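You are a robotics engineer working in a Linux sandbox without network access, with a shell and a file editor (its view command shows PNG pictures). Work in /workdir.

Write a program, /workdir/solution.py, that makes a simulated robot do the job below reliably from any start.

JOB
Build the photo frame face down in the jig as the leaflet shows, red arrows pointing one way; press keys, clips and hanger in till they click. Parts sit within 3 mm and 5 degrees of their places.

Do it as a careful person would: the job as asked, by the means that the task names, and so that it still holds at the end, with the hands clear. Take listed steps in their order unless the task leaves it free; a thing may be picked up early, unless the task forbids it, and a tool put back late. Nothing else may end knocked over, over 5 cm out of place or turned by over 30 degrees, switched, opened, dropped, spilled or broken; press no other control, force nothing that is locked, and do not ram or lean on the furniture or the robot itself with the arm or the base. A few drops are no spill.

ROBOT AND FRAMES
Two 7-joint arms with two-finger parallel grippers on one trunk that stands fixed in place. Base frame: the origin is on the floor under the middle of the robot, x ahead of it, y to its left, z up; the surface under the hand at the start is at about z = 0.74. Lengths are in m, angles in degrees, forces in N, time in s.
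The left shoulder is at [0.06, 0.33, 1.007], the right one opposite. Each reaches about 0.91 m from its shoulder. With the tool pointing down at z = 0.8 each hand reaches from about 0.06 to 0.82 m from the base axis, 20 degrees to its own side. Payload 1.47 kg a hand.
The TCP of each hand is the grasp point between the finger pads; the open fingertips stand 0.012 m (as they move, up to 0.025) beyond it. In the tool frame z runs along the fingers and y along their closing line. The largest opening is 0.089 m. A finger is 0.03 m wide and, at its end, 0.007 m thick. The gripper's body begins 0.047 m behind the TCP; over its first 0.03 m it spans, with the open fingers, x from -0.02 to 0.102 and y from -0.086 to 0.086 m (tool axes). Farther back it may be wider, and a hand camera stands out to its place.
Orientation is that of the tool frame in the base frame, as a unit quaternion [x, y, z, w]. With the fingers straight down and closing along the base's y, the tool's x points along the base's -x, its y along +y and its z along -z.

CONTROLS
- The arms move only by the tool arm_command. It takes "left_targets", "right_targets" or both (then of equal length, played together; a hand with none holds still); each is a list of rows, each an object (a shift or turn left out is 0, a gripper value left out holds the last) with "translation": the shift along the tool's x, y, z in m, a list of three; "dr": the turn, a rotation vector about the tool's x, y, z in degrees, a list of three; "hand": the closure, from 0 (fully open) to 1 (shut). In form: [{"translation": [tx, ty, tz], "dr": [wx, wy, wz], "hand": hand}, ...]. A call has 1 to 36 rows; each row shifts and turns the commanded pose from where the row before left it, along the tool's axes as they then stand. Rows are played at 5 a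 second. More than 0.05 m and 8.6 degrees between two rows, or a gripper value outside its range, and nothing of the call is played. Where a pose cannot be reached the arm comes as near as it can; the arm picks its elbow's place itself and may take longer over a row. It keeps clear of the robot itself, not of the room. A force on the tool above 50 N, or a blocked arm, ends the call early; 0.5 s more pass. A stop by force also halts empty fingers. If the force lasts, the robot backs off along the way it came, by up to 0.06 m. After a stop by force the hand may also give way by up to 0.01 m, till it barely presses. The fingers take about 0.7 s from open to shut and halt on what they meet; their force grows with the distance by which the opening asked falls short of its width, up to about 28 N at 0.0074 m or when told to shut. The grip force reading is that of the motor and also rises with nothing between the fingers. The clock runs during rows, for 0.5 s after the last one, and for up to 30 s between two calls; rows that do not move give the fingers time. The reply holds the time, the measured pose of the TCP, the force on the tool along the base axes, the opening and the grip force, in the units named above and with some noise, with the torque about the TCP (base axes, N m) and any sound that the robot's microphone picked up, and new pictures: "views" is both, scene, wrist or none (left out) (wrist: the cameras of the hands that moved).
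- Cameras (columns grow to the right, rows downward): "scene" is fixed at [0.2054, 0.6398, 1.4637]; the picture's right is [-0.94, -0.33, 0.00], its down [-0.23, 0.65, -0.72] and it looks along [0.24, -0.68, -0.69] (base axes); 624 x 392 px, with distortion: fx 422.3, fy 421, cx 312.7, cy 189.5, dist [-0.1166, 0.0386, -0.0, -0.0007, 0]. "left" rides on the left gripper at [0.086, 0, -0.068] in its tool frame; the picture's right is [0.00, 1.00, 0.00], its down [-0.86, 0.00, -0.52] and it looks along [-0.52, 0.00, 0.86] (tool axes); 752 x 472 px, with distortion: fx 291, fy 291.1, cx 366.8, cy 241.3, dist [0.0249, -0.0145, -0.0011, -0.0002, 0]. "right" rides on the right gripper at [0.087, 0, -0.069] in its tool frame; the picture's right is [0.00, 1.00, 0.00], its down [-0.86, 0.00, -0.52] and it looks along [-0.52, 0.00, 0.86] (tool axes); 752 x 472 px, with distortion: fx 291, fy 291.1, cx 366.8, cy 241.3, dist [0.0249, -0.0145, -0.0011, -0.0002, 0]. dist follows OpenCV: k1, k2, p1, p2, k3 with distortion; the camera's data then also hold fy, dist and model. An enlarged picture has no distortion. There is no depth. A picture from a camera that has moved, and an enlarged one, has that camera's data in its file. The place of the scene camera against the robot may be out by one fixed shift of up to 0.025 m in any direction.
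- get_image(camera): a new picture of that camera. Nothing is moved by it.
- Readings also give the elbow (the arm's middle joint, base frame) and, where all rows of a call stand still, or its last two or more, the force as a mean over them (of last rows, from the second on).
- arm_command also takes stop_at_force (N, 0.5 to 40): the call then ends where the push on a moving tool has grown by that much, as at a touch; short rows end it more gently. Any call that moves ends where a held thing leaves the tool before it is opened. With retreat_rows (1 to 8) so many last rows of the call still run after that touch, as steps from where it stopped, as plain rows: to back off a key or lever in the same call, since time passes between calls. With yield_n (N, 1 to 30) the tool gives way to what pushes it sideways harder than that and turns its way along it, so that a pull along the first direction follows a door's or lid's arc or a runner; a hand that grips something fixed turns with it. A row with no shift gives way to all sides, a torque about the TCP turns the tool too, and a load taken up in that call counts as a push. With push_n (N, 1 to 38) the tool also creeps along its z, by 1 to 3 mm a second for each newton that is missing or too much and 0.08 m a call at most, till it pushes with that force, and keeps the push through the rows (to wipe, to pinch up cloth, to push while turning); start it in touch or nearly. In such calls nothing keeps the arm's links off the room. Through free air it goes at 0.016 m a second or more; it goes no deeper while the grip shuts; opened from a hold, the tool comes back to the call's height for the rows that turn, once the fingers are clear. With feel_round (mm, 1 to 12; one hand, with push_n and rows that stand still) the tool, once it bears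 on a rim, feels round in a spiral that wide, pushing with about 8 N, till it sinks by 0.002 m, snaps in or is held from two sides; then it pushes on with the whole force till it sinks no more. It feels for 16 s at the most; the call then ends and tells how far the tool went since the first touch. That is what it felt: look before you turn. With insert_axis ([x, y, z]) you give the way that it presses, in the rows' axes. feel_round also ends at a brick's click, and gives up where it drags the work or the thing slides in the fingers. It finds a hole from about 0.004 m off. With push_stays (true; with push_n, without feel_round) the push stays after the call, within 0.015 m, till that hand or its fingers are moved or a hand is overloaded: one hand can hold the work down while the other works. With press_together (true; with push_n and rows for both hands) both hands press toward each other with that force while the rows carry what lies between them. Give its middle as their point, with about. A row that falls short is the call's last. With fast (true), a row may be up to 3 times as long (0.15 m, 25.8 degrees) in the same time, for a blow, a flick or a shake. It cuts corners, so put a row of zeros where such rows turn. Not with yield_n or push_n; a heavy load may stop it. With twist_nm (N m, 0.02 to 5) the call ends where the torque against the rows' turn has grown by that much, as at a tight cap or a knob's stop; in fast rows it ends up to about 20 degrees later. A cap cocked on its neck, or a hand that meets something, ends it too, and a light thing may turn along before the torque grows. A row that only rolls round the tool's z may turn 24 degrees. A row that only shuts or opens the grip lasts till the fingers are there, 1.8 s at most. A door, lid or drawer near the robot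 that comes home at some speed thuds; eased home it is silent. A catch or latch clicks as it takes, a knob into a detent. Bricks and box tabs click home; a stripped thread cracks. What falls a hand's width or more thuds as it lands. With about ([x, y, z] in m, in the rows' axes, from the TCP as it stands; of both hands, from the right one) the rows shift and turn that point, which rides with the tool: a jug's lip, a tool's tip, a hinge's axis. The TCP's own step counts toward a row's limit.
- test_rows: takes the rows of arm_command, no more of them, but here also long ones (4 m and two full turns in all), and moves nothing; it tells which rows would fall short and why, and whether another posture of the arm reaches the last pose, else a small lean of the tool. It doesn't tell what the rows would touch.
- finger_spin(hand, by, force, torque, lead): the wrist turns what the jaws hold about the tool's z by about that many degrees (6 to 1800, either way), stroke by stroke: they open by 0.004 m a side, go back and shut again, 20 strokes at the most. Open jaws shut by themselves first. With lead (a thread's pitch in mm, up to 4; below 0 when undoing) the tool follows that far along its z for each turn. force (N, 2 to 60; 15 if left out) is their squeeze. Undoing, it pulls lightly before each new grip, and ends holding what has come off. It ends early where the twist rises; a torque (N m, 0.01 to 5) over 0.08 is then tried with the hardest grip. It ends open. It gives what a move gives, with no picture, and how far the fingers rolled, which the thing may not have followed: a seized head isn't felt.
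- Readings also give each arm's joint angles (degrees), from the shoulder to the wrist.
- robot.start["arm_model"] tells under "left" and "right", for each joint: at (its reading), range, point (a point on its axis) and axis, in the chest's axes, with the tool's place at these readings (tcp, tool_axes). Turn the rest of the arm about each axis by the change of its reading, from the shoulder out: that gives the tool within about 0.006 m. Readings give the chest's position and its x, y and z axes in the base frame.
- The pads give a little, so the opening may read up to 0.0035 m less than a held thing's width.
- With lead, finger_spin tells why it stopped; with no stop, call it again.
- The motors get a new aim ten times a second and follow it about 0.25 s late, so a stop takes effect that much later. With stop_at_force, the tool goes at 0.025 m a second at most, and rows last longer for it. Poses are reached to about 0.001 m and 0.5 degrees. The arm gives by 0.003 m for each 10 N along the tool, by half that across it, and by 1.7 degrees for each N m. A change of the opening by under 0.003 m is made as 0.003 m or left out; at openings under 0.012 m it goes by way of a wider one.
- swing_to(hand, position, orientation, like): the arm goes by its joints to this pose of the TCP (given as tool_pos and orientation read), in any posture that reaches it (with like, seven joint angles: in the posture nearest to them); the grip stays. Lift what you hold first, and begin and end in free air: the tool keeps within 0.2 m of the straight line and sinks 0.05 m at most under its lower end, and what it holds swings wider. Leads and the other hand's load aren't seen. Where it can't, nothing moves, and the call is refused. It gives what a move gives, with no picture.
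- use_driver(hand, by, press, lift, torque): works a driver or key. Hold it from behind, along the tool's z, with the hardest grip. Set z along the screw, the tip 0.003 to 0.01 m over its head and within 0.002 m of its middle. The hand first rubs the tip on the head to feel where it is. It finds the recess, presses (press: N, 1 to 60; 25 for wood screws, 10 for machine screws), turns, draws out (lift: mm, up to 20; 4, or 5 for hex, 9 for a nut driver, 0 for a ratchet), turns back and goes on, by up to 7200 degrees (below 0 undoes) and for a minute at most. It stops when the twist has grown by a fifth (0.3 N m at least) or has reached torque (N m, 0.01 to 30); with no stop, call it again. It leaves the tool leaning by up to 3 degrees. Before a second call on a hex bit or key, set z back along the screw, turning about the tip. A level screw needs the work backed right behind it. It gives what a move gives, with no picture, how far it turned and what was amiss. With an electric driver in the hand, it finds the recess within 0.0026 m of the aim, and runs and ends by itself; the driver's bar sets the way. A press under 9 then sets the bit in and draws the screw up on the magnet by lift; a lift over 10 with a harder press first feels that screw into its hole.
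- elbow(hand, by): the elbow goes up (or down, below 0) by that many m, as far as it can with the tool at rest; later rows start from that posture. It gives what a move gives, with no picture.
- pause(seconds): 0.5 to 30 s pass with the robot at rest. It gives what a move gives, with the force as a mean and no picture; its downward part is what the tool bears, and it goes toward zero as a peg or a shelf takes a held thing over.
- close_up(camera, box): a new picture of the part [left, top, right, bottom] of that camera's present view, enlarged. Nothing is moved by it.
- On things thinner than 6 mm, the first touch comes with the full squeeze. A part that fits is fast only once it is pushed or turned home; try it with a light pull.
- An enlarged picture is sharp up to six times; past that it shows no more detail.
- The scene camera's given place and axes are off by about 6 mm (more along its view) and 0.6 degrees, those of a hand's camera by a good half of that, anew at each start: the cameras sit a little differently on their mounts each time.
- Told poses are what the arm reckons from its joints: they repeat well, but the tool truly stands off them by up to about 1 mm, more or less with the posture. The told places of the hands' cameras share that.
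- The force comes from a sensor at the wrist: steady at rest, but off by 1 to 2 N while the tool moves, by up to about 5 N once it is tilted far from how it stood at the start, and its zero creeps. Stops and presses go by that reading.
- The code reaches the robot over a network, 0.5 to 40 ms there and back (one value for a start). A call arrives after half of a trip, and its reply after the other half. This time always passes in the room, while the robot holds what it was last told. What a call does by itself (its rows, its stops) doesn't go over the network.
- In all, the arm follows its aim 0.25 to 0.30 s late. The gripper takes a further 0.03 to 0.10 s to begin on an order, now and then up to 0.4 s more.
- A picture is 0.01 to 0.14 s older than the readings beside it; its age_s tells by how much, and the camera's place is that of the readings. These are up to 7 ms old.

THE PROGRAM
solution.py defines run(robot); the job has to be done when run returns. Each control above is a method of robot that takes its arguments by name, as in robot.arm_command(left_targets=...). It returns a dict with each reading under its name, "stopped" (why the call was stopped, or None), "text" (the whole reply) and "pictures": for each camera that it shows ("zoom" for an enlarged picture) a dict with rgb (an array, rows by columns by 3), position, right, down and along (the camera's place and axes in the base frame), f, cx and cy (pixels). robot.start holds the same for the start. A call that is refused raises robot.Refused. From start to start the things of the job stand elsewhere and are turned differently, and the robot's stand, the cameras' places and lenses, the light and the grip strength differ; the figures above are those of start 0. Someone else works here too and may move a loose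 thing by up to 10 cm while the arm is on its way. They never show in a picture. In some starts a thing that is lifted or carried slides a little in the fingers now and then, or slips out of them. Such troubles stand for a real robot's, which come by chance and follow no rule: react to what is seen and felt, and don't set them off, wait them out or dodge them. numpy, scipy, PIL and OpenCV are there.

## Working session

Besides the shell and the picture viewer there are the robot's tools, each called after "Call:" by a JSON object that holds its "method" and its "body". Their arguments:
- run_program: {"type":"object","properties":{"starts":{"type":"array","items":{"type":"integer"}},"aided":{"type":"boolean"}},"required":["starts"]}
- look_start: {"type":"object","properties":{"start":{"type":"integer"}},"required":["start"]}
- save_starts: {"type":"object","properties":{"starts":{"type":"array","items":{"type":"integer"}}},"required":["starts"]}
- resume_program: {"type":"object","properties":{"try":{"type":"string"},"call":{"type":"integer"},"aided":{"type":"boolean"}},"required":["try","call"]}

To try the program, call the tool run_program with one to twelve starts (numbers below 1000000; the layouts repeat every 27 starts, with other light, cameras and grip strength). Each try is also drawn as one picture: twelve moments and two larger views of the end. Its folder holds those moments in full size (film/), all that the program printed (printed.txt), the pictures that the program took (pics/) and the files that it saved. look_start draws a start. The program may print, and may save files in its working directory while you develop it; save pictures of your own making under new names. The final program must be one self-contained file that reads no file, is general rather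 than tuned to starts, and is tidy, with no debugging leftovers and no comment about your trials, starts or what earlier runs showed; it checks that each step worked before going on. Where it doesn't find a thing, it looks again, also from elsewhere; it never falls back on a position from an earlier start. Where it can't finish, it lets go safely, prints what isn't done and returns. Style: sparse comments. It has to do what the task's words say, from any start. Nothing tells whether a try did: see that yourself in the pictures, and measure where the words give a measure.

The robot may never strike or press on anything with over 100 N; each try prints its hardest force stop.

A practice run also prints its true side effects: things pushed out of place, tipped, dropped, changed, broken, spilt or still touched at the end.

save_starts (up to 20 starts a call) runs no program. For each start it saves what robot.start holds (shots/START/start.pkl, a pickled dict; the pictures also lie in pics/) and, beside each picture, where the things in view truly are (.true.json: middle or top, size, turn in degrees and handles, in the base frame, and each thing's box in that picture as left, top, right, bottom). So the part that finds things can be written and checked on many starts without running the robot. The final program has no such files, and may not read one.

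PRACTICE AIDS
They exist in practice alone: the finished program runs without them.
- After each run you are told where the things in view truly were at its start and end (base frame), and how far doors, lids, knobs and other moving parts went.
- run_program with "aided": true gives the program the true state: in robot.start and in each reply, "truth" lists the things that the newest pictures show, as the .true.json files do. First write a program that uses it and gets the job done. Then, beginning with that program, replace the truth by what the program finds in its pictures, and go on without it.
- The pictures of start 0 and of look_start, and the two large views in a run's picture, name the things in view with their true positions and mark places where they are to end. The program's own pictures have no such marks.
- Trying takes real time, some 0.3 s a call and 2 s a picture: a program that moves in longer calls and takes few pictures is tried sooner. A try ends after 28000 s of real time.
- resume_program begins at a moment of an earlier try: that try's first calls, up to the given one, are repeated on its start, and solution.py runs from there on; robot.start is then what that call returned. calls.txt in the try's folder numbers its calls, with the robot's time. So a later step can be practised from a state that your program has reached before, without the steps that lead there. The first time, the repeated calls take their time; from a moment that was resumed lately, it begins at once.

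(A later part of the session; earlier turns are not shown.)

```bash
cd /workdir && cat src/h_hands.py
```

```text
# ---------------------------------------------------------------- taking, passing and putting down

def lowest(T, points):
    return apply(T, points)[:, 2].min()


def around(T, radius):
    return [T] + [shifted(T, [x, y, 0]) for x, y in arc(radius, span=(0, 300), count=6)]


def refit(model, views, T, sigma, P, frame=None, widest=2.5):
    """Fit a model that is known to lie within a few mm of T, at the scale of the views at the point P."""
    steps = reaches(views[-1], P, *widest * np.array([1, 0.7, 0.45, 0.25, 0.15, 0.08]))
    if len(views) == 1 and frame is None:
        sigma = (*sigma[:2], 0.05, *sigma[3:])
    return fit(model, views, T, sigma, steps, frame, slack=0.15, within=max(1.3, 0.15 * views[-1].pixels_per_mm(P)))


class Hands(Bench):
    def two_views(self, arm, hover, then, gap, P, span):
        """Arrive at hover by way of a second viewpoint; gives a view of the point P from each."""
        views = []
        arm.tried.append(then[0])
        for way in np.array([-EX, EY, -EY]) @ hover[:3, :3].T:
            if way[2] > -0.6 and not views:
                try:
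                    arm.travel(shifted(hover, 0.05 * np.r_[way[:2], max(way[2], 0.2)]), [hover] + then, gap)
                except NoWay:
                    continue
                arm.rest()
                views.append(arm.zoom(P, span))
        arm.travel(hover, then, gap)
        arm.rest()
        return views + [arm.zoom(P, span)]

    def shut_on(self, arm, kind, width):
        arm.set_gap(0, 4)
        least, most = (0.0012, 0.05) if width is None else (width - 0.0022, width + 0.0025)
        if not least < arm.gap < most:
            raise Failed(f"the fingers did not close on the {kind.name}")

    def let_go(self, arm, spare=0.006):
        arm.held = None
        arm.set_gap(min(arm.gap + spare, OPEN))
        arm.withdraw(-arm.T[:3, 2] * 0.016)

    def rise(self, arm):
        arm.follow([arm.aloft(arm.aim, EZ, arm.gap, 0.005)], step=0.012)

    def close_in(self, arm, T):
        """Move the open fingers along their length to T, stopping at a touch."""
        near = backed(T, 0.024)
        arm.follow([near], step=0.015)
        arm.settle(near)
        if arm.touch(T[:3, 2] * 0.024, 3.5, 0.002):
            if (T[:3, 3] - arm.T[:3, 3]) @ T[:3, 2] > 0.0026:
                arm.hindered.append(T)
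                raise Failed("the fingers met something on their way")
            T = shifted(T, T[:3, 2] * ((arm.T[:3, 3] - T[:3, 3]) @ T[:3, 2] - 0.0006))
        arm.settle(T, tries=2)

    def pick(self, part, grasp, rough=False):
        arm, kind = grasp.arm, part.kind
        self.use(arm)
        self.forget(part)
        T = part.T @ grasp.G
        hover = arm.aloft(T, -T[:3, 2], grasp.opening, 0.055)
        views = self.two_views(arm, hover, [T], grasp.opening, part.centre, 0.02 + kind.size.max())
        seen, score = refit(kind.model, views, part.T, (2, 2, 1.2, 1, 1, 1.5), part.centre)
        for T in around(part.T, 0.0013):
            if score < 0.93:
                rival = refit(kind.model, views, T, (1, 1, 0.8, 1, 1, 1.5), part.centre, widest=1.3)
                seen, score = best_of([(seen, score), rival])
        if score < 0.55:
            raise Failed(f"the {kind.name} is not where it was")
        self.close_in(arm, seen @ grasp.G)
        self.shut_on(arm, kind, None if rough else grasp.width)
        self.take_hold(arm, kind, seen, grasp)
        arm.touch(EZ * 0.009, 15, 0.0006)
        self.rise(arm)
        arm.check_hold()

    def take_hold(self, arm, kind, seen, grasp):
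        """The pads centre the part between them; along them it stays as it was seen."""
        miss = apply(inv(arm.T), (seen @ grasp.G)[:3, 3]) * [1, 0, 1]
        arm.held, arm.in_hand = kind, shifted(inv(grasp.G), miss)

    def look_in_hand(self, arm):
        """See whether the part has slid in the fingers."""
        arm.check_hold()
        kind = arm.held
        centre = apply(arm.in_hand, kind.middle)
        view = arm.zoom(apply(arm.T, centre), 0.012 + kind.size.max() * (1 if kind in SMALL else 2))
        view.blockers = view.blockers.only("own")
        expected, P = view.tool @ arm.in_hand, apply(view.tool, centre)
        if kind in RAILS:
            frame = view.tool
            sigma, widest, good, leeway = (2, 0.1, 1.5, 0.4, 3, 0.4), 2.5, 0.86, 0.015
            starts = [turned(shifted(expected, expected[:3, 0] * d * MM), turn(frame[:3, 1], pitch), P)
                      for d in sorted(range(-80, 81, 5), key=abs) for pitch in (0, -5, 5, -10, 10)]
        else:
            frame = axes(view.tool[:3, 1], P - view.eye)
            sigma, widest, good, leeway = (0.6, 0.1, 0.1, 0.4, 1.5, 0.4), 1.2, 0.75, 0.0018
            starts = [shifted(expected, frame[:, 0] * d * MM) for d in (0, -2, 2, -4, 4)]
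        T, score = expected, 0
        for start in starts:
            slid, rival = refit(kind.model, [view], start, sigma, P, frame, widest)
            if rival > score + (0.03 if kind in RAILS else 0.12):
                T, score = slid, rival
            if score > good:
                break
        if score > 0.35:
            arm.in_hand = inv(view.tool) @ T
        if score < good - 0.4 or norm(apply(T, kind.middle) - P) > leeway:
            raise Failed(f"the {kind.name} has slid in the fingers")

    def set_down(self, arm):
        """Lay what the hand holds on a free patch of the mat, within easy reach of both arms."""
        self.use(arm)
        kind, G = arm.held, inv(arm.in_hand)
        toward_upright = turn(EY, 30 * np.sign(G[2, 0]) * (G[2, 2] < -0.4))
        attitude = np.eye(3) if G[2, 2] < -0.7 else downward(0) @ toward_upright @ arm.in_hand[:3, :3]
        things = self.room.without("ground")
        berth, spare = (0.035, 0.024) if kind in SMALL else (0.018, 0.008)
        spots = [apply(self.J, [x * MM, y * MM, 0]) for x in range(-135, 106, 30) for y in range(-385, 386, 35)]
        facing = heading(arm.T[:, 0]) - heading(attitude @ G[:3, 0])

        def cost(P):
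            patch = P + arc(0.03 + kind.size.max() / 3) @ np.eye(2, 3)
            unseen = not np.any([view.shows(view.project(patch)) for view in self.surveys], 0).all()
            return max(norm(P - a.shoulder) for a in self.arms) + 2 * max(0.38 - P[0], 0) + 0.3 * unseen
        for P in sorted(spots, key=cost):
            for yaw in sorted(range(0, 360, 45), key=lambda a: abs(wrap(a - facing))):
                S = pose(turn(EZ, yaw) @ attitude, P)
                T = raised(S @ G, P[2] - lowest(S @ G, arm.outline(arm.gap)))
                points = apply(T @ arm.in_hand, kind.skin[::7])
                if things.distance(points).min() < berth or hand_room(things, T, arm.gap + spare) < 0.003:
                    continue
                try:
                    arm.travel(arm.aloft(T, EZ, arm.gap), [T])
                except NoWay:
                    continue
                arm.follow([raised(T, 0.025)])
                arm.touch(-EZ * 0.028, 2.5, 0.0015)
                self.last_seen = points.mean(0)
                self.let_go(arm, spare)
                return self.rise(arm)
        raise NoWay(f"no free place for the {kind.name}")

    def meeting(self, give, take):
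        """The part's pose in the air over the jig at which one hand can give it and the other take it."""
        a, b = give.G[:3, 2], take.G[:3, 2]
        across = unit(a - b) * -give.arm.side
        down = a + b if norm(a + b) > 0.1 else take.G[:3, 0]
        upright = axes(across, across * (across @ down) - down).T
        fingers = apply(take.G, EZ * fingertip(take.width))
        rolls = (0, -20, 20, -40) if norm(a + b) > 0.6 else range(-150, 181, 30)
        best = (np.inf, None)
        turns = itertools.product(rolls, (0, 25, -25), (0, 20, -20))
        for roll, yaw, tip in sorted(turns, key=lambda r: abs(r[0]) / 3 + abs(r[1]) + abs(r[2])):
            R = turn(EZ, yaw) @ turn(EX, tip) @ turn(EY, roll) @ upright
            S = pose(R, self.J[:3, 3] + EX * np.clip(0.48 - self.J[0, 3], -0.04, 0.04) - R @ fingers)
            bottom = min(min(lowest(S @ g.G, hand_skin(g.opening)), backed(S @ g.G, 0.25)[2, 3] - 0.09)
                         for g in (give, take))
            S = raised(S, self.J[2, 3] + 0.07 - bottom)
            postures = [g.arm.posture_for([S @ g.G, backed(S @ g.G, 0.06)]) for g in (give, take)]
            if any(q is None or not g.arm.links_clear(q) for g, q in zip((give, take), postures)):
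                continue
            apart = cdist(give.arm.balls(postures[0]), take.arm.balls(postures[1])) - Arm.BERTHS - Arm.BERTHS[:, None]
            cost = give.arm.strain(postures[0]) + take.arm.strain(postures[1]) + 3 * (S[2, 3] - self.J[2, 3] - 0.08)
            if apart.min() > 0.02 and cost < best[0]:
                best = (cost, S)
            if best[0] < 0.3:
                break
        return best[1]

    def hand_over(self, give, take, S):
        giver, taker, kind = give.arm, take.arm, give.arm.held
        giver.travel(S @ give.G, [backed(S @ give.G, 0.06)])
        giver.rest()
        giver.check_hold()
        S = self.jig_by[taker] @ inv(self.jig_by[giver]) @ giver.T @ giver.in_hand
        P = apply(S, kind.middle)
        views = self.two_views(taker, backed(S @ take.G, 0.05), [S @ take.G], take.opening, P, 0.025 + kind.size.max())
        model = kind.model if kind is HANGER else Solid(kind.solid.pieces)
        frame = axes(taker.T[:3, 1], P - views[-1].eye)
        seen, score = refit(model, views, S, (1.5, 1.5, 0.3, 1, 1, 1), P, frame, 3)
        if score < 0.55:
            starts = [shifted(S @ at(yaw=a), giver.T[:3, 2] * d * MM) for a in (0, -8, 8, -16, 16) for d in (0, -2, 2)]
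            seen, score = best_of(refit(model, views, T, (1, 1, 0.3, 1, 1, 2), P, frame, 1.5) for T in starts)
        if score < 0.55:
            raise Failed(f"the {kind.name} is not seen in the {giver.name} hand")
        try:
            self.close_in(taker, seen @ take.G)
            self.shut_on(taker, kind, take.width)
        except Failed:
            self.let_go(taker)
            taker.follow([backed(taker.aim, 0.04)])
            raise
        self.take_hold(taker, kind, seen, take)
        self.let_go(giver)
        giver.follow([backed(giver.aim, 0.045)])
        self.use(taker)
        taker.check_hold()

    # ---- choosing how to take a part

    def direct_grasp(self, part, place, grips, margin=0.0015):
        """A grasp in which the part can be both lifted and put in its place."""
        kind, others = part.kind, self.room.without(part)
        goal = raised(self.J @ place, 0.007 * (kind is KEY))
        return part.choose([(g, T) for T in part.poses if T[2, 2] > 0.45
                            for g in grasps(self.arms, kind, grips, -EZ, [(T, others), (goal, others)], margin)])

    def slanting_grasp(self, key):
        """A grasp on a key that stands on its end, so much aslant that the hand can lay it flat."""
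        others = self.room.without(key)
        return key.choose([(g, T) for T in key.poses if abs(T[2, 0]) > 0.9
                           for g in grasps(self.arms, KEY, KEY.grips[1:], unit(-T[2, :3] - 0.8 * EZ), [(T, others)])
                           if g.G[2, 2] < -0.4])

    def handover_grasps(self, part, place):
        """Grasps for one hand to lift the part and the other to take it over, and where they meet."""
        kind, others = part.kind, self.room.without(part)
        goal = raised(self.J @ place, 0.0054 * (kind is KEY))
        for giver in self.arms_for(part.centre):
            pairs = []
            for take in grasps([giver.other], kind, kind.grips[:1], -EZ, [(goal, others)])[:3]:
                for T in part.poses:
                    crowded = others.without()
                    for gap in (take.width, take.opening):
                        crowded.put(gap, T @ take.G, [P + 0.002 * np.sign(P - P.mean(0)) for P in hand_blocks(gap)])
                    gives = grasps([giver], kind, kind.grips, -T[2, :3], [(T, crowded)])
                    pairs += [(give, take, T) for give in gives[:3]]
            for give, take, T in sorted(pairs, key=lambda pair: -pair[0].worth - pair[1].worth)[:8]:
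                S = self.meeting(give, take)
                if S is not None:
                    part.T = T
                    return give, take, S

    def take(self, part, place):
        """Get the part into a hand that can put it in its place; gives that arm, or None if it was only moved."""
        kind, scenes = part.kind, [(part.T, self.room.without(part))]
        grasp = self.direct_grasp(part, place, kind.grips[:2], 0.003) or self.direct_grasp(part, place, kind.grips[:2])
        if grasp:
            self.pick(part, grasp)
            return grasp.arm
        grasp = kind is KEY and self.slanting_grasp(part)
        if grasp:
            self.pick(part, grasp)
            return self.set_down(grasp.arm)
        plan = kind in SMALL and part.T[2, 2] < 0.9 and self.handover_grasps(part, place)
        if plan:
            self.pick(part, plan[0])
            self.hand_over(*plan)
            return plan[1].arm
        for grips in (kind.grips, rough_grips(kind, part.T)):
            for grasp in grasps(self.arms, kind, grips, -part.T[2, :3], scenes)[:1]:
                self.pick(part, grasp, rough=True)
                return self.set_down(grasp.arm)
        self.forget(part)
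        raise Failed(f"no way to take the {kind.name}")
```

```bash
cd /workdir && cat src/c_arm.py src/d_parts.py
```

```text
# ---------------------------------------------------------------- gripper and obstacles

OPEN = 0.0889
HALF_FINGER = 0.015
CAMERA_AXES = axes((-0.856, 0, -0.517), (-0.517, 0, 0.856))
CAMERA_PLACE = {"left": (0.0867, 0, -0.0695), "right": (0.0867, 0, -0.0687)}


def fingertip(gap):
    """How far the fingertips stand beyond the TCP; the fingers swing on 55 mm links."""
    return np.sqrt(0.055 ** 2 - (gap / 2 - 0.009) ** 2) - 0.0302


def closure(gap):
    return float(np.clip(1 - gap / OPEN, 0, 1))


def finger_blocks(gap):
    g, t = gap / 2 / MM, fingertip(gap) / MM
    one = [block((-16, 16), (g, g + 7), (t - 41, t)),
           block((-8, 8), (g, g + 14), (t - 48, t - 11)),
           block((-14, 14), (g + 3, g + 19), (t - 75, t - 38)),
           block((-8, 8), (g + 5, g + 27), (t - 68, t - 48)),
           block((-8, 8), (g + 5, g + 36), (t - 72, t - 55)),
           block((-7, 7), (15, min(86, g + 51)), (-85, max(t - 63 - g / 2, -56)))]
    return [P * [1, side, 1] for P in one for side in (1, -1)]


def hand_blocks(gap):
    return finger_blocks(gap) + [block((-30, 30), (-51, 51), (-85, -46)),
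                                 block((-37, 37), (-50, 50), (-150, -80)),
                                 block((-61, -35), (-18, 18), (-120, -80)),
                                 block((70, 110), (-18, 18), (-104, -60)),
                                 block((35, 85), (-7, 7), (-130, -88))]


def skin(P, step):
    """Points on the faces of an upright block."""
    low, high = P.min(0), P.max(0)
    grid = np.stack(np.meshgrid(*[np.linspace(a, b, int(np.ceil((b - a) / step)) + 1)
                                  for a, b in zip(low, high)]), -1).reshape(-1, 3)
    return grid[(np.isclose(grid, low) | np.isclose(grid, high)).any(1)]


@functools.lru_cache(maxsize=300)
def _hand_skin(gap, step):
    return np.vstack([skin(P, step) for P in hand_blocks(gap)])


def hand_skin(gap, step=0.025):
    return _hand_skin(round(float(gap), 3), step)


@functools.lru_cache(maxsize=300)
def close_skin(gap):
    """Dense points on the fingers' ends, and sparser ones on the rest of the hand."""
    ends, rest = np.vstack([skin(P, 0.0024) for P in finger_blocks(gap)[:4]]), hand_skin(gap, 0.009)
    limit = fingertip(gap) - 0.026
    return ends[ends[:, 2] > limit], rest[rest[:, 2] < limit]


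def hand_room(boxes, T, gap):
    """How far the hand at T stays off the boxes; all but the fingers' ends count 3.5 mm nearer."""
    ends, rest = close_skin(round(float(gap), 4))
    near = boxes.distance(apply(T, ends), 0.008).min()
    return near if near < 0 else min(near, boxes.distance(apply(T, rest), 0.0115).min() - 0.0035)


class Boxes:
    """Named obstacles."""

    def __init__(self):
        self.named = {}
        self._all = None

    def put(self, name, T, pieces):
        self.named[name] = [(T @ pose(None, (P.min(0) + P.max(0)) / 2), np.ptp(P, axis=0) / 2) for P in pieces]
        self._all = None
        return self

    def drop(self, name):
        self.named.pop(name, None)
        self._all = None

    def without(self, *names):
        rest = Boxes()
        rest.named = {k: v for k, v in self.named.items() if k not in names}
        return rest

    def only(self, *names):
        return self.without(*set(self.named).difference(names))

    def sunk(self, name, depth):
        boxes = self.without()
        boxes.named[name] = [(raised(T, -depth), half) for T, half in self.named.get(name, ())]
        return boxes

    def corners(self):
        signs = np.array(list(itertools.product((-1, 1), repeat=3)))
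        return [apply(T, signs * half) for boxes in self.named.values() for T, half in boxes]

    def near(self, P, horizon):
        if self._all is None:
            boxes = [b for group in self.named.values() for b in group]
            T, half = np.reshape([b[0] for b in boxes], (-1, 4, 4)), np.reshape([b[1] for b in boxes], (-1, 3))
            self._all = T[:, :3, :3], T[:, :3, 3], half, np.einsum("nij,nj->ni", np.abs(T[:, :3, :3]), half)
        R, centre, half, extent = self._all
        near = ((centre - extent < P.max(0) + horizon) & (centre + extent > P.min(0) - horizon)).all(1)
        return R[near], centre[near, None], half[near, None]

    def distance(self, P, horizon=0.1):
        """Signed distance of each point to the nearest box, at most horizon."""
        R, centre, half = self.near(P, horizon)
        d = np.abs((P[None] - centre) @ R) - half
        return (norm(np.maximum(d, 0)) + np.minimum(d.max(2), 0)).min(0, initial=horizon)

    def hide(self, eye, P):
        """Which of the points lie behind a box, seen from eye?"""
        R, centre, half = self.near(np.vstack([P, eye]), 0)
        start, ray = (eye - centre) @ R, (P - eye)[None] @ R + 1e-9
        half = np.sign(ray) * np.maximum(half - 0.0004, 0.0002)
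        enter, leave = ((-half - start) / ray).max(2), ((half - start) / ray).min(2)
        return ((enter < leave) & (enter > 0) & (enter < 1 - 0.0012 / norm(P - eye))).any(0)


class FingerEdges:
    """Edges of the hand's own fingers, by which its camera's true mount is found."""
    shade = "dark"
    ONE = np.array([[[10, 0, -0.85], [-10, 0, -0.95]], [[-14.5, 0, -5], [-14.45, 0, -18]],
                    [[16.1, 6.95, -9], [16.1, 6.95, -4]], [[16.1, 6, -2.1], [16.1, 3, -2.1]]]) * MM

    def outline(self, view, T, spacing=5):
        one = self.ONE + [0, view.gap / 2, fingertip(view.gap) + 0.00016]
        both = np.vstack([one, one[:, ::-1] * [1, -1, 1]])
        X, n = along_segments(view, T, both[:, 0], both[:, 1], spacing / 2)
        outer = X[:, 0] > 0.0155
        inside = np.column_stack([0.016 * outer, X[:, 1] + np.sign(X[:, 1]) * np.where(outer, -0.0035, 0.0035),
                                  np.full(len(X), fingertip(view.gap) - 0.012)])
        away = view.project(apply(T, X)) - view.project(apply(T, inside))
        return X, n * np.sign(np.sum(away * n, 1))[:, None]


# ---------------------------------------------------------------- one arm

def subdivide(path, step, degrees):
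    out = []
    for A, B in zip(path, path[1:]):
        n = int(max(1, np.ceil(max(norm(A[:3, 3] - B[:3, 3]) / step, angle(A, B) / degrees) - 1e-6)))
        out += [between(A, B, (i + 1) / n) for i in range(n)]
    return out


def sweep(A, B, extra_roll=0):
    """Poses from A to B that lean by the shortest way and roll about the tool's z."""
    pivot = np.cross(A[:3, 2], B[:3, 2])
    lean = unit(pivot) * np.arctan2(norm(pivot), A[:3, 2] @ B[:3, 2])
    rest = (expm(lean) @ A[:3, :3]).T @ B[:3, :3]
    roll = heading(rest[:, 0])
    roll -= extra_roll * np.sign(roll)
    n = int(np.ceil(max(abs(roll), np.degrees(norm(lean)), 1) / 30))
    return [pose(expm(s * lean) @ A[:3, :3] @ turn(EZ, s * roll), A[:3, 3] + s * (B[:3, 3] - A[:3, 3]))
            for s in np.linspace(0, 1, n + 1)]


class Arm:
    RADII = np.array([0.06] * 9 + [0.052, 0.048, 0.044, 0.044])
    BERTHS = np.array([0.115] * 3 + [0.1, 0.085] + [0.07] * 4 + [0.075, 0.07, 0.055, 0.05])

    def __init__(self, robot, name, room, air):
        self.robot, self.name, self.room, self.air = robot, name, room, air
        self.side = 1 if name == "left" else -1
        self.other = None
        start = robot.start
        model = start["arm_model"][name]
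        chest = pose(axes(*np.array(start["chest axes"])[1:]), start["chest position"])
        self.joint_axes = unit(model["axis"]) @ chest[:3, :3].T
        self.joint_points = apply(chest, model["point"])
        self.model_q = np.array(model["at"], float)
        self.model_T = chest @ pose(axes(*np.array(model["tool_axes"])[1:]), model["tcp"])
        self.low, self.high = np.array(model["range"], float).T
        self.shoulder = self.joint_points[0]
        self.mount = pose(CAMERA_AXES, CAMERA_PLACE[name])
        self.true_mount = self.mount
        self.lens = start["pictures"][name]
        self.held = self.in_hand = None
        self.clicks, self.tried, self.hindered = 0, [], []
        self.read(start)
        self.aim = self.T

    def read(self, reply):
        def value(key):
            return np.array(reply[f"{self.name}_{key}"], float)
        self.T = pose(Rotation.from_quat(value("orientation")).as_matrix(), value("tool_pos"))
        self.q, self.force, self.torque = value("joint angles"), value("wrist_force"), value("wrist_torque")
        self.gap = float(value("finger_gap"))
        self.clicks += any(line.startswith("heard") and ("snap" in line or "click" in line)
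                           for line in reply.get("text", "").splitlines())

    def share(self, reply):
        self.read(reply)
        self.other.read(reply)

    def outline(self, gap):
        """Points on the hand and on what it holds, in the tool's frame."""
        if self.held is None:
            return hand_skin(gap)
        load = np.vstack([self.held.solid.points, self.held.skin[::60]])
        return np.vstack([hand_skin(gap), apply(self.in_hand, load)])

    def reluctance(self, T):
        """Grows with the way to the grasp pose T and with each try at it; endless once it was hindered twice."""
        tries, hindered = [sum(norm(T[:3, 3] - old[:3, 3]) < 0.008 and angle(T, old) < 15 for old in poses)
                           for poses in (self.tried, self.hindered)]
        return np.inf if hindered > 1 else 0.5 * (norm(T[:3, 3] - self.shoulder) + tries + hindered)

    # ---- kinematics

    def chain(self, q):
        """Tool pose, Jacobian and joint points at the joint angles q."""
        R, p = np.eye(3), np.zeros(3)
        A, P = np.empty((7, 3)), np.empty((7, 3))
        for i, a in enumerate(np.radians(q - self.model_q)):
            A[i], P[i] = R @ self.joint_axes[i], R @ self.joint_points[i] + p
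            R = R @ expm(self.joint_axes[i] * a)
            p = P[i] - R @ self.joint_points[i]
        T = pose(R, p) @ self.model_T
        return T, np.vstack([np.cross(A, T[:3, 3] - P).T, A.T]), P

    def converge(self, q, goal, rounds, tidy=False):
        """Least-motion steps to the goal, as the arm takes them; tidy also brings the elbow up."""
        for i in range(rounds + 1):
            T, J, _ = self.chain(q)
            e = np.r_[goal[:3, 3] - T[:3, 3], cv2.Rodrigues(goal[:3, :3] @ T[:3, :3].T)[0][:, 0]]
            pulling = tidy and i < rounds - 6
            if norm(e[:3]) < 4e-4 and norm(e[3:]) < 3e-3 and not pulling:
                return q
            gain = J.T @ np.linalg.inv(J @ J.T + 1e-4 * np.eye(6))
            dq = np.degrees(gain @ e)
            if pulling:
                wish = np.clip(q, self.low + 25, self.high - 25) - q
                wish[2] -= 0.5 * q[2]
                dq += 0.5 * (wish - gain @ (J @ wish))
            q = q + dq * min(1, 25 / (np.abs(dq).max() + 1e-9))
            if tidy:
                q[6] = wrap(q[6])
        return None

    def margin(self, q):
        return min((q - self.low).min(), (self.high - q).min())

    def strain(self, q):
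        """How awkward a posture is: near the joints' ends, stretched out, or with a low elbow."""
        _, J, P = self.chain(q)
        out = unit(P[4] - P[0])
        bend, top = [unit(v - out * (v @ out)) for v in (P[3] - P[0], EZ)]
        return (ramp(-self.margin(q), -30, 0) ** 2 + ramp(norm(P[4] - P[0]), 0.6, 0.65) ** 2
                + ramp(-np.linalg.svd(J, compute_uv=False)[-1], -0.06, 0) ** 2 + 1.5 * (1 - bend @ top))

    def sound(self, q):
        return q is not None and self.margin(q) > 2 and q[3] > 36

    def balls(self, q):
        """Centres of the balls (RADII) that cover the arm's links; the arms give each other wider BERTHS."""
        T, _, P = self.chain(q)
        return np.vstack([np.linspace(P[0], P[3], 4)[:3], np.linspace(P[3], P[4], 7)[:6], P[4], P[6],
                          apply(T, [[0, 0, -0.245], [0, 0, -0.2]])])

    def postures(self, T):
        """Sound joint angles for the pose T, the least awkward first."""
        wrist = backed(T, 0.247)[:3, 3] - self.shoulder
        if norm(wrist) > 0.725:
            return []
        found = []
        for roll, pitch in ((0, 60), (70, 70), (-70, 70)):
            seed = np.array([-self.side * heading(wrist), 10, 0, 100, roll, pitch, 0])
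            twist = heading((self.chain(seed)[0][:3, :3].T @ T[:3, :3])[:, 0])
            seed[6] = -self.side * twist
            q = self.converge(seed, T, 24, tidy=True)
            if self.sound(q) and all(np.abs(q - known).max() > 20 for known in found) and self.clear_of_base(q, T):
                found.append(q)
            if found and T[2, 2] < -0.9:
                break
        return sorted(found, key=self.strain)

    def clear_of_base(self, q, T):
        balls = self.balls(q)
        column = self.shoulder - np.outer([0.07, 0.14, 0.21], EZ)
        fixed = np.vstack([column, column * [1, -1, 1], balls[:3]])
        upper_arm = self.other.shoulder + np.outer([0, 0.09, 0.18, 0.27], EZ)
        points = apply(T, hand_skin(0.04))
        return (cdist(points, fixed).min() > 0.085 and cdist(balls[9:], fixed).min() > 0.125
                and cdist(points, upper_arm).min() > 0.15 and cdist(balls, upper_arm).min() > 0.22)

    def links_clear(self, q):
        return (self.air.distance(self.balls(q)[3:]) - self.RADII[3:]).min() > 0.005

    def clear(self, q, T, gap, spacing):
        """Do hand, load and links keep their distance from the bench and the other arm?"""
        points, balls, other = apply(T, self.outline(gap)), self.balls(q), self.other
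        if self.air.distance(points, 0.03).min() < spacing or not self.clear_of_base(q, T) or not self.links_clear(q):
            return False
        theirs = other.balls(other.q)
        their_hand = Boxes().put("hand", other.T, hand_blocks(other.gap))
        return ((cdist(balls, theirs) - self.BERTHS - self.BERTHS[:, None]).min() > 0.012
                and (cdist(points, theirs) - self.BERTHS).min() > 0.012
                and (their_hand.distance(balls, 0.2) - self.BERTHS).min() > 0.012
                and their_hand.distance(points, 0.03).min() > spacing)

    def rehearse(self, q, path, gap=None, spacing=0.008):
        """Joint angles after the path, or None; with a gap, also looks for collisions."""
        for A, B in zip(path, path[1:]):
            for T in subdivide([A, B], 0.025, 10):
                q = self.converge(q, T, 5)
                if not self.sound(q) or (gap is not None and not self.clear(q, T, gap, spacing)):
                    return None
            if not self.clear_of_base(q, B):
                return None
        return q

    def posture_for(self, path):
        """A posture at the path's first pose from which the arm can follow all of it."""
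        return next((q for q in self.postures(path[0]) if self.rehearse(q, path) is not None), None)

    def aloft(self, T, way, gap, least=0.0):
        """The pose T, moved along way until hand and load are in free air."""
        points = apply(T, self.outline(gap))
        for d in np.arange(least, 0.25, 0.005):
            if self.air.distance(points + way * d, 0.02).min() > 0.01:
< truncated lines 329-436 >
...0.14, 0), (0.14, 0.12)):
            ends = [shifted(T, [-inward * (T[0, 3] > 0.42), 0, top + lift - T[2, 3]]) for T in (A, B)]
            for extra_roll in (0, 360):
                yield [A] + sweep(*ends, extra_roll) + [B]

    def travel(self, T, then=(), gap=None, step=0.04):
        """Go through free air to T, arriving in a posture from which the poses in then can follow."""
        onward = [T] + list(then)
        best = self.posture_for(onward)
        if best is None:
            raise NoWay(f"{self.name} arm cannot reach {T[:3, 3].round(3)}")
        wide = max(self.gap, gap or 0)
        at_ends = min(self.air.distance(apply(E, self.outline(wide)), 0.03).min() for E in (self.aim, T))
        spacing = min(0.015, at_ends - 0.002)
        fallback = None
        for route in self.routes(self.aim, T):
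            q = self.rehearse(self.q, route)
            if q is None or self.rehearse(q, onward) is None or self.rehearse(self.q, route, wide, spacing) is None:
                continue
            if self.strain(q) < self.strain(best) + (0.3 if self.held is None else 0.8):
                return self.follow(route[1:], gap, step)
            fallback = fallback or route
        if self.swing(T, best, wide, spacing):
            return self.follow([T], gap, step)
        if fallback is None:
            raise NoWay(f"{self.name} arm finds no way to {T[:3, 3].round(3)}")
        self.follow(fallback[1:], gap, step)

    def swing(self, T, goal, gap, spacing):
        """Change posture high above the bench and end above T."""
        for level, inward in ((0.88, 0), (0.95, 0), (0.95, 0.1), (1.05, 0.05), (1.12, 0.15)):
            A, B = [shifted(E, [-inward * (E[0, 3] > 0.42), 0, max(0, level - E[2, 3])]) for E in (self.aim, T)]
            qa, qb = self.rehearse(self.q, [self.aim, A], gap, spacing), self.rehearse(goal, [T, B], gap, spacing)
            if qa is None or qb is None:
                continue
            if all(self.clear(q, self.chain(q)[0], gap, 0.025) for q in np.linspace(qa, qb, 24)):
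                self.follow([A])
                try:
                    reply = self.robot.swing_to(hand=self.name, position=B[:3, 3].tolist(), like=qb.tolist(),
                                                orientation=Rotation.from_matrix(B[:3, :3]).as_quat().tolist())
                except self.robot.Refused:
                    continue
                self.share(reply)
                self.aim = B if norm(self.T[:3, 3] - B[:3, 3]) < 0.003 else self.T
                if reply["stopped"]:
                    raise Failed(f"{self.name} arm stopped: {reply['stopped']}")
                return True
        return False

    # ---- its camera

    def view_of(self, pic):
        tool = camera_pose(pic) @ inv(self.mount)
        return View(pic, tool @ self.true_mount, tool, self.gap)

    def blockers(self):
        """What may stand in this camera's way: the things on the bench, and the other arm."""
        other = self.other
        links = [P + np.array([[-0.85], [0.85]]) * radius for P, radius in zip(other.balls(other.q), self.RADII)]
        things = self.room.sunk("ground", 0.003)
        return things.put("hand", other.T, hand_blocks(other.gap)).put("links", np.eye(4), links)

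    def hide_robot(self, view, grow=3):
        own = finger_blocks(self.gap) + [block((-30, 36), (-51, 51), (-50, -46))]
        view.blockers = self.blockers().put("own", view.tool, own)
        if self.held is not None:
            view.blockers.put("held", view.tool @ self.in_hand, self.held.boxes)
        view.hide([apply(view.tool, P) for P in own], grow)
        return view.hide([apply(self.other.T, P) for P in hand_blocks(self.other.gap)], grow + view.f / 200)

    def look(self):
        return self.hide_robot(self.view_of(self.robot.get_image(camera=self.name)["pictures"][self.name]))

    def zoom(self, P, span, bare=False):
        """An enlarged picture, at least span metres high, round the point P."""
        d = apply(inv(self.T @ self.true_mount), P)
        size = np.array(self.lens["rgb"].shape[1::-1])
        times = np.clip(size[1] * d[2] ** 2 / (self.lens["f"] * span * norm(d)), 1.05, 6)
        half = size / times / 2
        middle = np.clip(d[:2] / d[2] * self.lens["f"] + [self.lens["cx"], self.lens["cy"]], half, size - half)
        box = [int(round(v)) for v in (*(middle - half), *(middle + half))]
        view = self.view_of(self.robot.close_up(camera=self.name, box=box)["pictures"]["zoom"])
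        return view if bare else self.hide_robot(view)

    def eye_pose(self, P, sight, distance, camera_side, slant=20):
        """Tool pose whose camera sees P along sight, the fingers slant degrees off that line."""
        sight = unit(sight)
        R = axes(np.cross(sight, turn(EZ, camera_side)[:, 0]), sight) @ turn(EY, slant)
        return pose(R, P - sight * distance - R @ self.true_mount[:3, 3])

    def vantage(self, P, sight, distance):
        """Bring the camera to where it sees P along sight; tells whether the arm got there."""
        poses = [self.eye_pose(P, sight, distance, side, slant) for slant in (12, 33) for side in range(5, 360, 30)]
        poses.sort(key=lambda T: angle(T, self.T) / 150 + 2 * T[2, 2])
        options = []
        for T in poses:
            q = self.posture_for([T]) if T[2, 2] < -0.6 and (distance < 0.2 or sight @ T[:3, 2] > 0.95) else None
            if q is not None and self.clear(q, T, OPEN, 0.015):
                options.append((self.strain(q) + angle(T, self.T) / 200 + T[2, 2], T))
                if len(options) == 4 or self.strain(q) < 0.1:
                    break
        for _, T in sorted(options, key=lambda option: option[0]):
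            try:
                self.travel(T, gap=OPEN)
            except NoWay:
                continue
            self.rest()
            return True
        return False

    def calibrate(self):
        """Find how the camera truly sits on the hand, from the open fingers in its picture."""
        views = []
        for side in (1, -1):
            tip = apply(self.T, [0.002, side * (self.gap / 2 + 0.002), fingertip(self.gap) - 0.004])
            view = self.zoom(tip, 0.038, bare=True)
            view.C = self.mount
            views.append(view)
        edges, best = FingerEdges(), (None, 0)
        for shift in sorted(itertools.product((0, -3, 3, -6, 6), repeat=3), key=norm):
            start = pose(None, np.array(shift) * MM)
            T, _ = fit(edges, views, start, (5, 5, 5, 0.2, 0.2, 0.2), (30, 20, 12), slack=1e-3)
            found = fit(edges, views, T, (2, 2, 2, 0.4, 0.4, 0.4), (8, 4, 2, 2), slack=1e-3, within=1)
            best = best_of([best, found])
            if best[1] > 0.85:
                break
        if best[1] > 0.6:
            self.true_mount = inv(best[0]) @ self.mount
        return best[1] > 0.6
# ---------------------------------------------------------------- the kit (sizes in mm)

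def at(x=0, y=0, z=0, yaw=0):
    return pose(turn(EZ, yaw), np.array([x, y, z]) * MM)


def arc(radius, centre=(0, 0), span=(0, 330), count=12):
    a = np.radians(np.linspace(*span, count))
    return np.column_stack([np.cos(a), np.sin(a)]) * radius + centre


def level(outline, z):
    return ring(np.column_stack([outline, np.full(len(outline), z)]) * MM)


def oblong(x, y):
    return np.array([[x[0], y[0]], [x[1], y[0]], [x[1], y[1]], [x[0], y[1]]], float)


def rounded(x, y, z, radius):
    spans = np.array([x, y, z], float)
    return np.vstack([block(*(spans + np.outer(1 - keep, [radius, -radius]))) for keep in np.eye(3)])


def pin(radius, length, x=0):
    return np.vstack([prism(arc(radius, (x, 0)), 1 - length, 0), prism(arc(radius / 2, (x, 0)), -length, -1)])


def quarters(P):
    return [P * [i, j, 1] for i in (1, -1) for j in (1, -1)]


def surface(P, step):
    points = []
    for a, b, c in P[ConvexHull(P).simplices]:
        n = int(np.ceil(max(norm(b - a), norm(c - a), norm(c - b)) / step))
        u, v = np.array([(i, j) for i in range(n + 1) for j in range(n + 1 - i)]).T[:, :, None] / n
        points.append(a + u * (b - a) + v * (c - a))
    points = np.vstack(points)
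    return np.vstack([P, points[np.unique(np.round(points / step), axis=0, return_index=True)[1]]])


class Grip:
    """A way to close on the points P along an axis; patch is what the pads can bear on."""

    def __init__(self, axis, P, worth=0.0):
        self.axis, self.width, self.worth = axis, np.ptp(P @ axis), worth
        self.patch = P - np.outer(P @ axis - (P @ axis).min() - self.width / 2, axis)
        self.centre = self.patch.mean(0)


def faces(axis, x, y, z, worth=0.0):
    """The grip on those two faces of a block that lie across the axis."""
    grip = Grip(axis, block(x, y, z), worth)
    grip.patch = skin(grip.patch.round(7), max(0.001, np.ptp(grip.patch) / 60))
    return grip


class Kind:
    """A kind of part; twins are the turns that leave it looking the same."""

    def __init__(self, name, pieces, grips=(), twins=(), shade=None, edges=None, boxes=None):
        self.name, self.grips, self.shade = name, grips, shade
        self.solid = Solid(pieces, shade)
        self.model = self.solid if edges is None else Wire(np.vstack(edges), shade)
        self.rim = None if edges is None else edges[0][:, 0, :2] / MM
        self.boxes = boxes or pieces
        self.twins = [np.eye(4)] + [pose(turn(axis, 180)) for axis in twins]
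        self.middle = (self.solid.points.min(0) + self.solid.points.max(0)) / 2
        self.size = np.ptp(self.solid.points, axis=0)
        self.skin = np.vstack([surface(P, 0.003 if edges else 0.001) for P in self.solid.pieces])


def rail_kind(name, half):
    def strip(y, z):
        return prism([(s * (half - 18 + v), v) for v in y for s in (1, -1)], *z)
    along, across = np.array([[1, 1], [-1, 1]]) / np.sqrt(2)
    notch = np.array([-3.33 * along, -5.3 * along + 8.2 * across, 5.3 * along + 8.2 * across, 3.33 * along])
    end = np.vstack([(half - 30, -12), notch + (half - 15, 3), (half, 18)])
    pieces = [strip((-6, 18), (0, 20)), strip((-12, -6), (4, 20)), strip((-18, -12), (7, 12))]
    return Kind(name, pieces, [faces(EY, (31 - half, half - 31), (-12, 18), (12.5, 20))],
                edges=[level(np.vstack([end, end[::-1] * [-1, 1]]), 20), level(arc(1.9, (0, -3)), 20)],
                boxes=pieces[1:] + [strip((y, y + 8), (0, 20)) for y in (-6, 2, 10)])


def sheet_kind(name, thickness, arrow=None, holes=(), shade=None):
    edges = [oblong((-76, 76), (-51, 51))] + [arc(1.85, hole) for hole in holes]
    if arrow is not None:
        edges.append([(arrow + 8, 0), (arrow - 8, 8), (arrow - 8, -8)])
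    kind = Kind(name, [block((-76, 76), (-51, 51), (0, thickness))], twins=[EZ] if arrow is None else [],
                shade=shade, edges=[level(e, thickness) for e in edges])
    kind.arrow = arrow
    return kind


def landmarks(segments):
    """Holes count threefold, as no other edge can be taken for theirs."""
    holes = segments[norm(segments[:, 0] - segments[:, 1]) < 0.0012]
    return Wire(np.vstack([segments, holes, holes]))


LONG_RAIL, SHORT_RAIL = rail_kind("long rail", 107), rail_kind("short rail", 82)
GLASS, PHOTO = sheet_kind("glass", 2, shade="clear"), sheet_kind("photo", 2, 55)
BACK = sheet_kind("back", 3.5, 23, [(50.5, 18), (50.5, -18)])
KEY = Kind("key", [prism([(0, 2.85), (0, -2.85), (x, 4.83), (x, -4.83)], -5.85, 5.85) for x in (7.9, -7.9)],
           [faces(EX, (-7.9, 7.9), (-4.83, 4.83), (-5.85, 5.85), 0.1),
            faces(EY, (-7.9, 7.9), (-4.83, 4.83), (-5.85, 5.85), -0.1)], [EX, EY, EZ], "dark")
KEY.grips[1].patch = KEY.grips[1].patch[np.abs(KEY.grips[1].patch[:, 0]) > 0.0075]
CLIP = Kind("clip", [prism(np.vstack([arc(np.array([5.35, 4.6]), (0, -1.4), (180, 360), 9),
                                      arc(np.array([4.15, 3.6]), (0, 16.6), (0, 180), 9)]), 0, 2),
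                     rounded((-2.47, 2.47), (-4.9, 8.95), (1.5, 9.9), 0.5), pin(1.7, 7)],
            [faces(EX, (-2.47, 2.47), (-4.5, 8.5), (2.5, 9.5), 0.1), faces(EY, (-2, 2), (-4.9, 8.95), (2.5, 9.5)),
             faces(EY, (-0.3, 0.3), (-1.7, 1.7), (-6, -0.5), 0.1), faces(EX, (-1.7, 1.7), (-0.3, 0.3), (-6, -0.5)),
             faces(EY, (-1.5, 1.5), (-6, 20.2), (0, 2)), faces(EX, (-5.3, 5.3), (-2, 2), (0, 2), -0.3)], shade="dark")
HANGER = Kind("hanger", [block((-23, 23), (-4.5, 4.5), (0, 0.8)), rounded((-12, 12), (-4, 4), (0.3, 6.9), 0.6),
                         pin(1.6, 3, 18), pin(1.6, 3, -18)],
              [faces(EY, (-11.5, 11.5), (-4, 4), (1.2, 6.4), 0.2), faces(EX, (-12, 12), (-3.5, 3.5), (1.2, 6.4)),
               faces(EX, (-23, 23), (-4.5, 4.5), (0, 0.8)), faces(EY, (-23, 23), (-4.5, 4.5), (0, 0.8))], [EZ], "brass")
RAILS, SHEETS, SMALL = (LONG_RAIL, SHORT_RAIL), (GLASS, PHOTO, BACK), (KEY, CLIP, HANGER)

# Places in the jig's frame (on the mat under its middle, x along its arrow), in the leaflet's order.
RAIL_PLACES = [(LONG_RAIL, at(0, -64, 10, 180)), (LONG_RAIL, at(0, 64, 10, 0)),
               (SHORT_RAIL, at(89, 0, 10, -90)), (SHORT_RAIL, at(-89, 0, 10, 90))]
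KEY_PLACES = [(KEY, at(92 * i, 67 * j, 24, -45 * i * j)) for i in (1, -1) for j in (-1, 1)]
SHEET_PLACES = [(GLASS, at(z=22)), (PHOTO, at(z=24)), (BACK, at(z=26))]
CLIP_PLACES = [(CLIP, T @ at(0, -3, 20, 180)) for _, T in RAIL_PLACES]
HANGER_PLACES = [(HANGER, at(50.5, 0, 29.5, 90))]
FRAME_EDGES = landmarks(np.vstack([apply(T, kind.model.segments) for kind, T in RAIL_PLACES]))
BACK_MARKS = landmarks(apply(SHEET_PLACES[2][1], BACK.model.segments[4:]))

JIG_BLOCKS = (quarters(block((107.35, 117.4), (50.3, 92.4), (10, 22)))
              + quarters(block((75.3, 107.4), (82.35, 92.4), (10, 22))))
JIG_EDGES = Wire(np.vstack(quarters(np.array([
    [[110.4, 50.3, 22], [110.4, 82, 22]], [[117.4, 50.3, 22], [117.4, 92.4, 22]],
    [[107.35, 50.3, 19], [107.35, 82, 19]], [[110.4, 50.3, 22], [117.4, 50.3, 22]],
    [[75.3, 85.4, 22], [107, 85.4, 22]], [[75.3, 92.4, 22], [117.4, 92.4, 22]],
    [[75.3, 82.35, 19], [107, 82.35, 19]], [[75.3, 85.4, 22], [75.3, 92.4, 22]]]) * MM)))
MAT = (-180, 150), (-430, 430)
JIG_PLATE = (-132, 132), (-97, 97)
HOLDERS = [((-164, -116), (-319, -135.5)), ((-152, -128), (-410, -350))]
RESTS = {GLASS: at(85, -215, 25, 90), PHOTO: at(-45, -215, 25, 90), BACK: at(25, -370, 25, 0)}
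GROUND = [block((-700, 900), (-1500, 1500), (-200, -8.5)), block(*MAT, (-50, 0))]
BARS = [apply(T, block((25 * s, 34.5 * s), (-21.5, 21.5), (-27, 0))) for T in RESTS.values() for s in (1, -1)]
STOPS = quarters(block((132, 143), (70, 108), (-20, 10))) + quarters(block((105, 143), (97, 108), (-20, 10)))
FIXTURES = [block(*plate, (-20, 10)) for plate in [JIG_PLATE] + HOLDERS] + JIG_BLOCKS + STOPS + BARS
STORES = {kind: np.array([x, y, 5]) * MM for kind, (x, y) in {
    LONG_RAIL: (0, 270), SHORT_RAIL: (0, 270), KEY: (-100, 250), GLASS: (85, -215), PHOTO: (-45, -215),
    BACK: (25, -370), CLIP: (-110, -230), HANGER: (-110, -350)}.items()}
```

```bash
cd /workdir && sed -n 325,440p src/c_arm.py
```

```text
        """The pose T, moved along way until hand and load are in free air."""
        points = apply(T, self.outline(gap))
        for d in np.arange(least, 0.25, 0.005):
            if self.air.distance(points + way * d, 0.02).min() > 0.01:
                return shifted(T, way * d)
        raise NoWay(f"no free air over {T[:3, 3].round(3)}")

    # ---- motion

    def play(self, poses, gaps=None, bearing=False, **options):
        """One row for each pose; tells why the arm stopped. A tool that is bearing on something lags its aim."""
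        rows = []
        for i, T in enumerate(poses):
            step = inv(poses[i - 1] if i else self.aim) @ T
            rows.append({"translation": step[:3, 3].tolist(), "dr": np.degrees(logm(step)).tolist()})
            if gaps is not None:
                rows[-1]["hand"] = closure(gaps[i])
        try:
            reply = self.robot.arm_command(**{self.name + "_targets": rows}, **options)
        except self.robot.Refused as refusal:
            raise NoWay(f"{self.name} arm refused: {refusal}") from refusal
        self.share(reply)
        self.aim, stopped = poses[-1], reply["stopped"]
        if stopped or not bearing:
            if stopped or "push_n" in options or norm(self.T[:3, 3] - self.aim[:3, 3]) > 0.004:
                self.aim = pose(self.aim[:3, :3], self.T[:3, 3])
            if angle(self.T, self.aim) > 1.2:
                self.aim = pose(self.T[:3, :3], self.aim[:3, 3])
        if stopped and "left the tool" in stopped:
            self.rest()
            self.check_hold()
            done = self.nearest(poses)
            return self.play(poses[done:], gaps and gaps[done:], bearing, **options)
        return stopped

    def nearest(self, poses):
        return int(np.argmin([norm(T[:3, 3] - self.T[:3, 3]) + angle(T, self.T) * MM for T in poses]))

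    def check_hold(self):
        if self.held is not None and self.gap < 0.0009:
            raise Failed(f"the {self.held.name} slipped out")

    def follow(self, path, gap=None, step=0.03, degrees=7.5, still=0):
        poses = subdivide([self.aim] + list(path), step, degrees)
        poses = [between(self.aim, poses[0], 0.4)] + poses[:-1] + [between(([self.aim] + poses)[-2], poses[-1], 0.7)]
        poses += [path[-1]] * (1 + still)
        for i in range(0, len(poses), 36):
            part = poses[i:i + 36]
            stopped = self.play(part, None if gap is None else [gap] * len(part))
            if stopped:
                raise Failed(f"{self.name} arm stopped: {stopped}")
            if norm(self.T[:3, 3] - part[-1][:3, 3]) > 0.012:
                self.play(subdivide([self.aim] + poses[self.nearest(poses)::-1][:12], step, degrees)[:36])
                raise NoWay(f"{self.name} arm fell short of {part[-1][:3, 3].round(3)}")

    def settle(self, T, tolerance=0.0004, tries=4):
        """Take out what the joints' friction leaves between the tool and the pose T."""
        for i in range(tries):
            miss = T[:3, 3] - self.T[:3, 3]
            if norm(miss) < tolerance and angle(T, self.T) < 0.35:
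                return
            R = self.aim[:3, :3] if angle(T, self.T) < 0.35 else T[:3, :3] @ self.T[:3, :3].T @ self.aim[:3, :3]
            self.play([pose(R, self.aim[:3, 3] + miss * (1 if norm(miss) > 0.0015 else 0.6))])

    def set_gap(self, gap, rows=3):
        self.play([self.aim] * rows, [gap] * rows)

    def rest(self, seconds=0.5):
        self.share(self.robot.pause(seconds=seconds))

    def touch(self, way, force, step=0.001):
        """Go along the vector way until the push has grown by force; tells whether it has."""
        poses = subdivide([self.aim, shifted(self.aim, way)], max(step, norm(way) / 36), 8)
        return bool(self.play(poses, bearing=True, stop_at_force=force))

    def ease(self):
        """Take the load off the tool by aiming it where it is."""
        if norm(self.T[:3, 3] - self.aim[:3, 3]) > 0.0008:
            self.play(subdivide([self.aim, pose(self.aim[:3, :3], self.T[:3, 3])], 0.005, 8), bearing=True)

    def wiggle(self, radius, twist=0.0):
        """From a touch, spiral under a light push, so that what rests on an edge slides off it."""
        start, tips = self.aim, apply(self.aim, EZ * fingertip(self.gap))
        spiral = arc(radius, span=(0, 1080), count=31) * np.linspace(0.4, 1, 31)[:, None]
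        poses = [turned(shifted(start, [x, y, -0.003]), turn(EZ, twist * np.sin(0.9 * i)), tips)
                 for i, (x, y) in enumerate(spiral)]
        self.play(poses + [raised(start, -0.003)], bearing=True)
        self.ease()

    def push(self, force, rows):
        # Under load the arm gives away from its shoulder; the slanted aim makes up for that.
        way = unit(0.34 * unit((self.shoulder - self.T[:3, 3]) * [1, 1, 0]) - EZ)
        self.play([self.aim] * rows, bearing=force > 1, push_n=force, insert_axis=(way @ self.aim[:3, :3]).tolist())

    def push_home(self, clicks):
        """From a touch, push down harder and harder till more clicks than those are heard; then ease off."""
        for force in (13, 22, 30, 38):
            if self.clicks == clicks:
                self.push(force, 6)
        self.push(1, 10)
        return self.clicks > clicks

    def withdraw(self, way):
        """Leave a contact; only in free air does the reading tell where the arm is aimed."""
        self.play(subdivide([self.aim, shifted(self.aim, way)], 0.008, 8))
        self.aim = pose(self.aim[:3, :3], self.T[:3, 3])

    def routes(self, A, B):
        top = max(A[2, 3], B[2, 3])
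        for extra_roll in (0, 360):
            yield sweep(A, B, extra_roll)
        for lift, inward in ((0.0, 0), (0.05, 0), (0.06, 0.08), (0.14, 0), (0.14, 0.12)):
            ends = [shifted(T, [-inward * (T[0, 3] > 0.42), 0, top + lift - T[2, 3]]) for T in (A, B)]
            for extra_roll in (0, 360):
                yield [A] + sweep(*ends, extra_roll) + [B]
```

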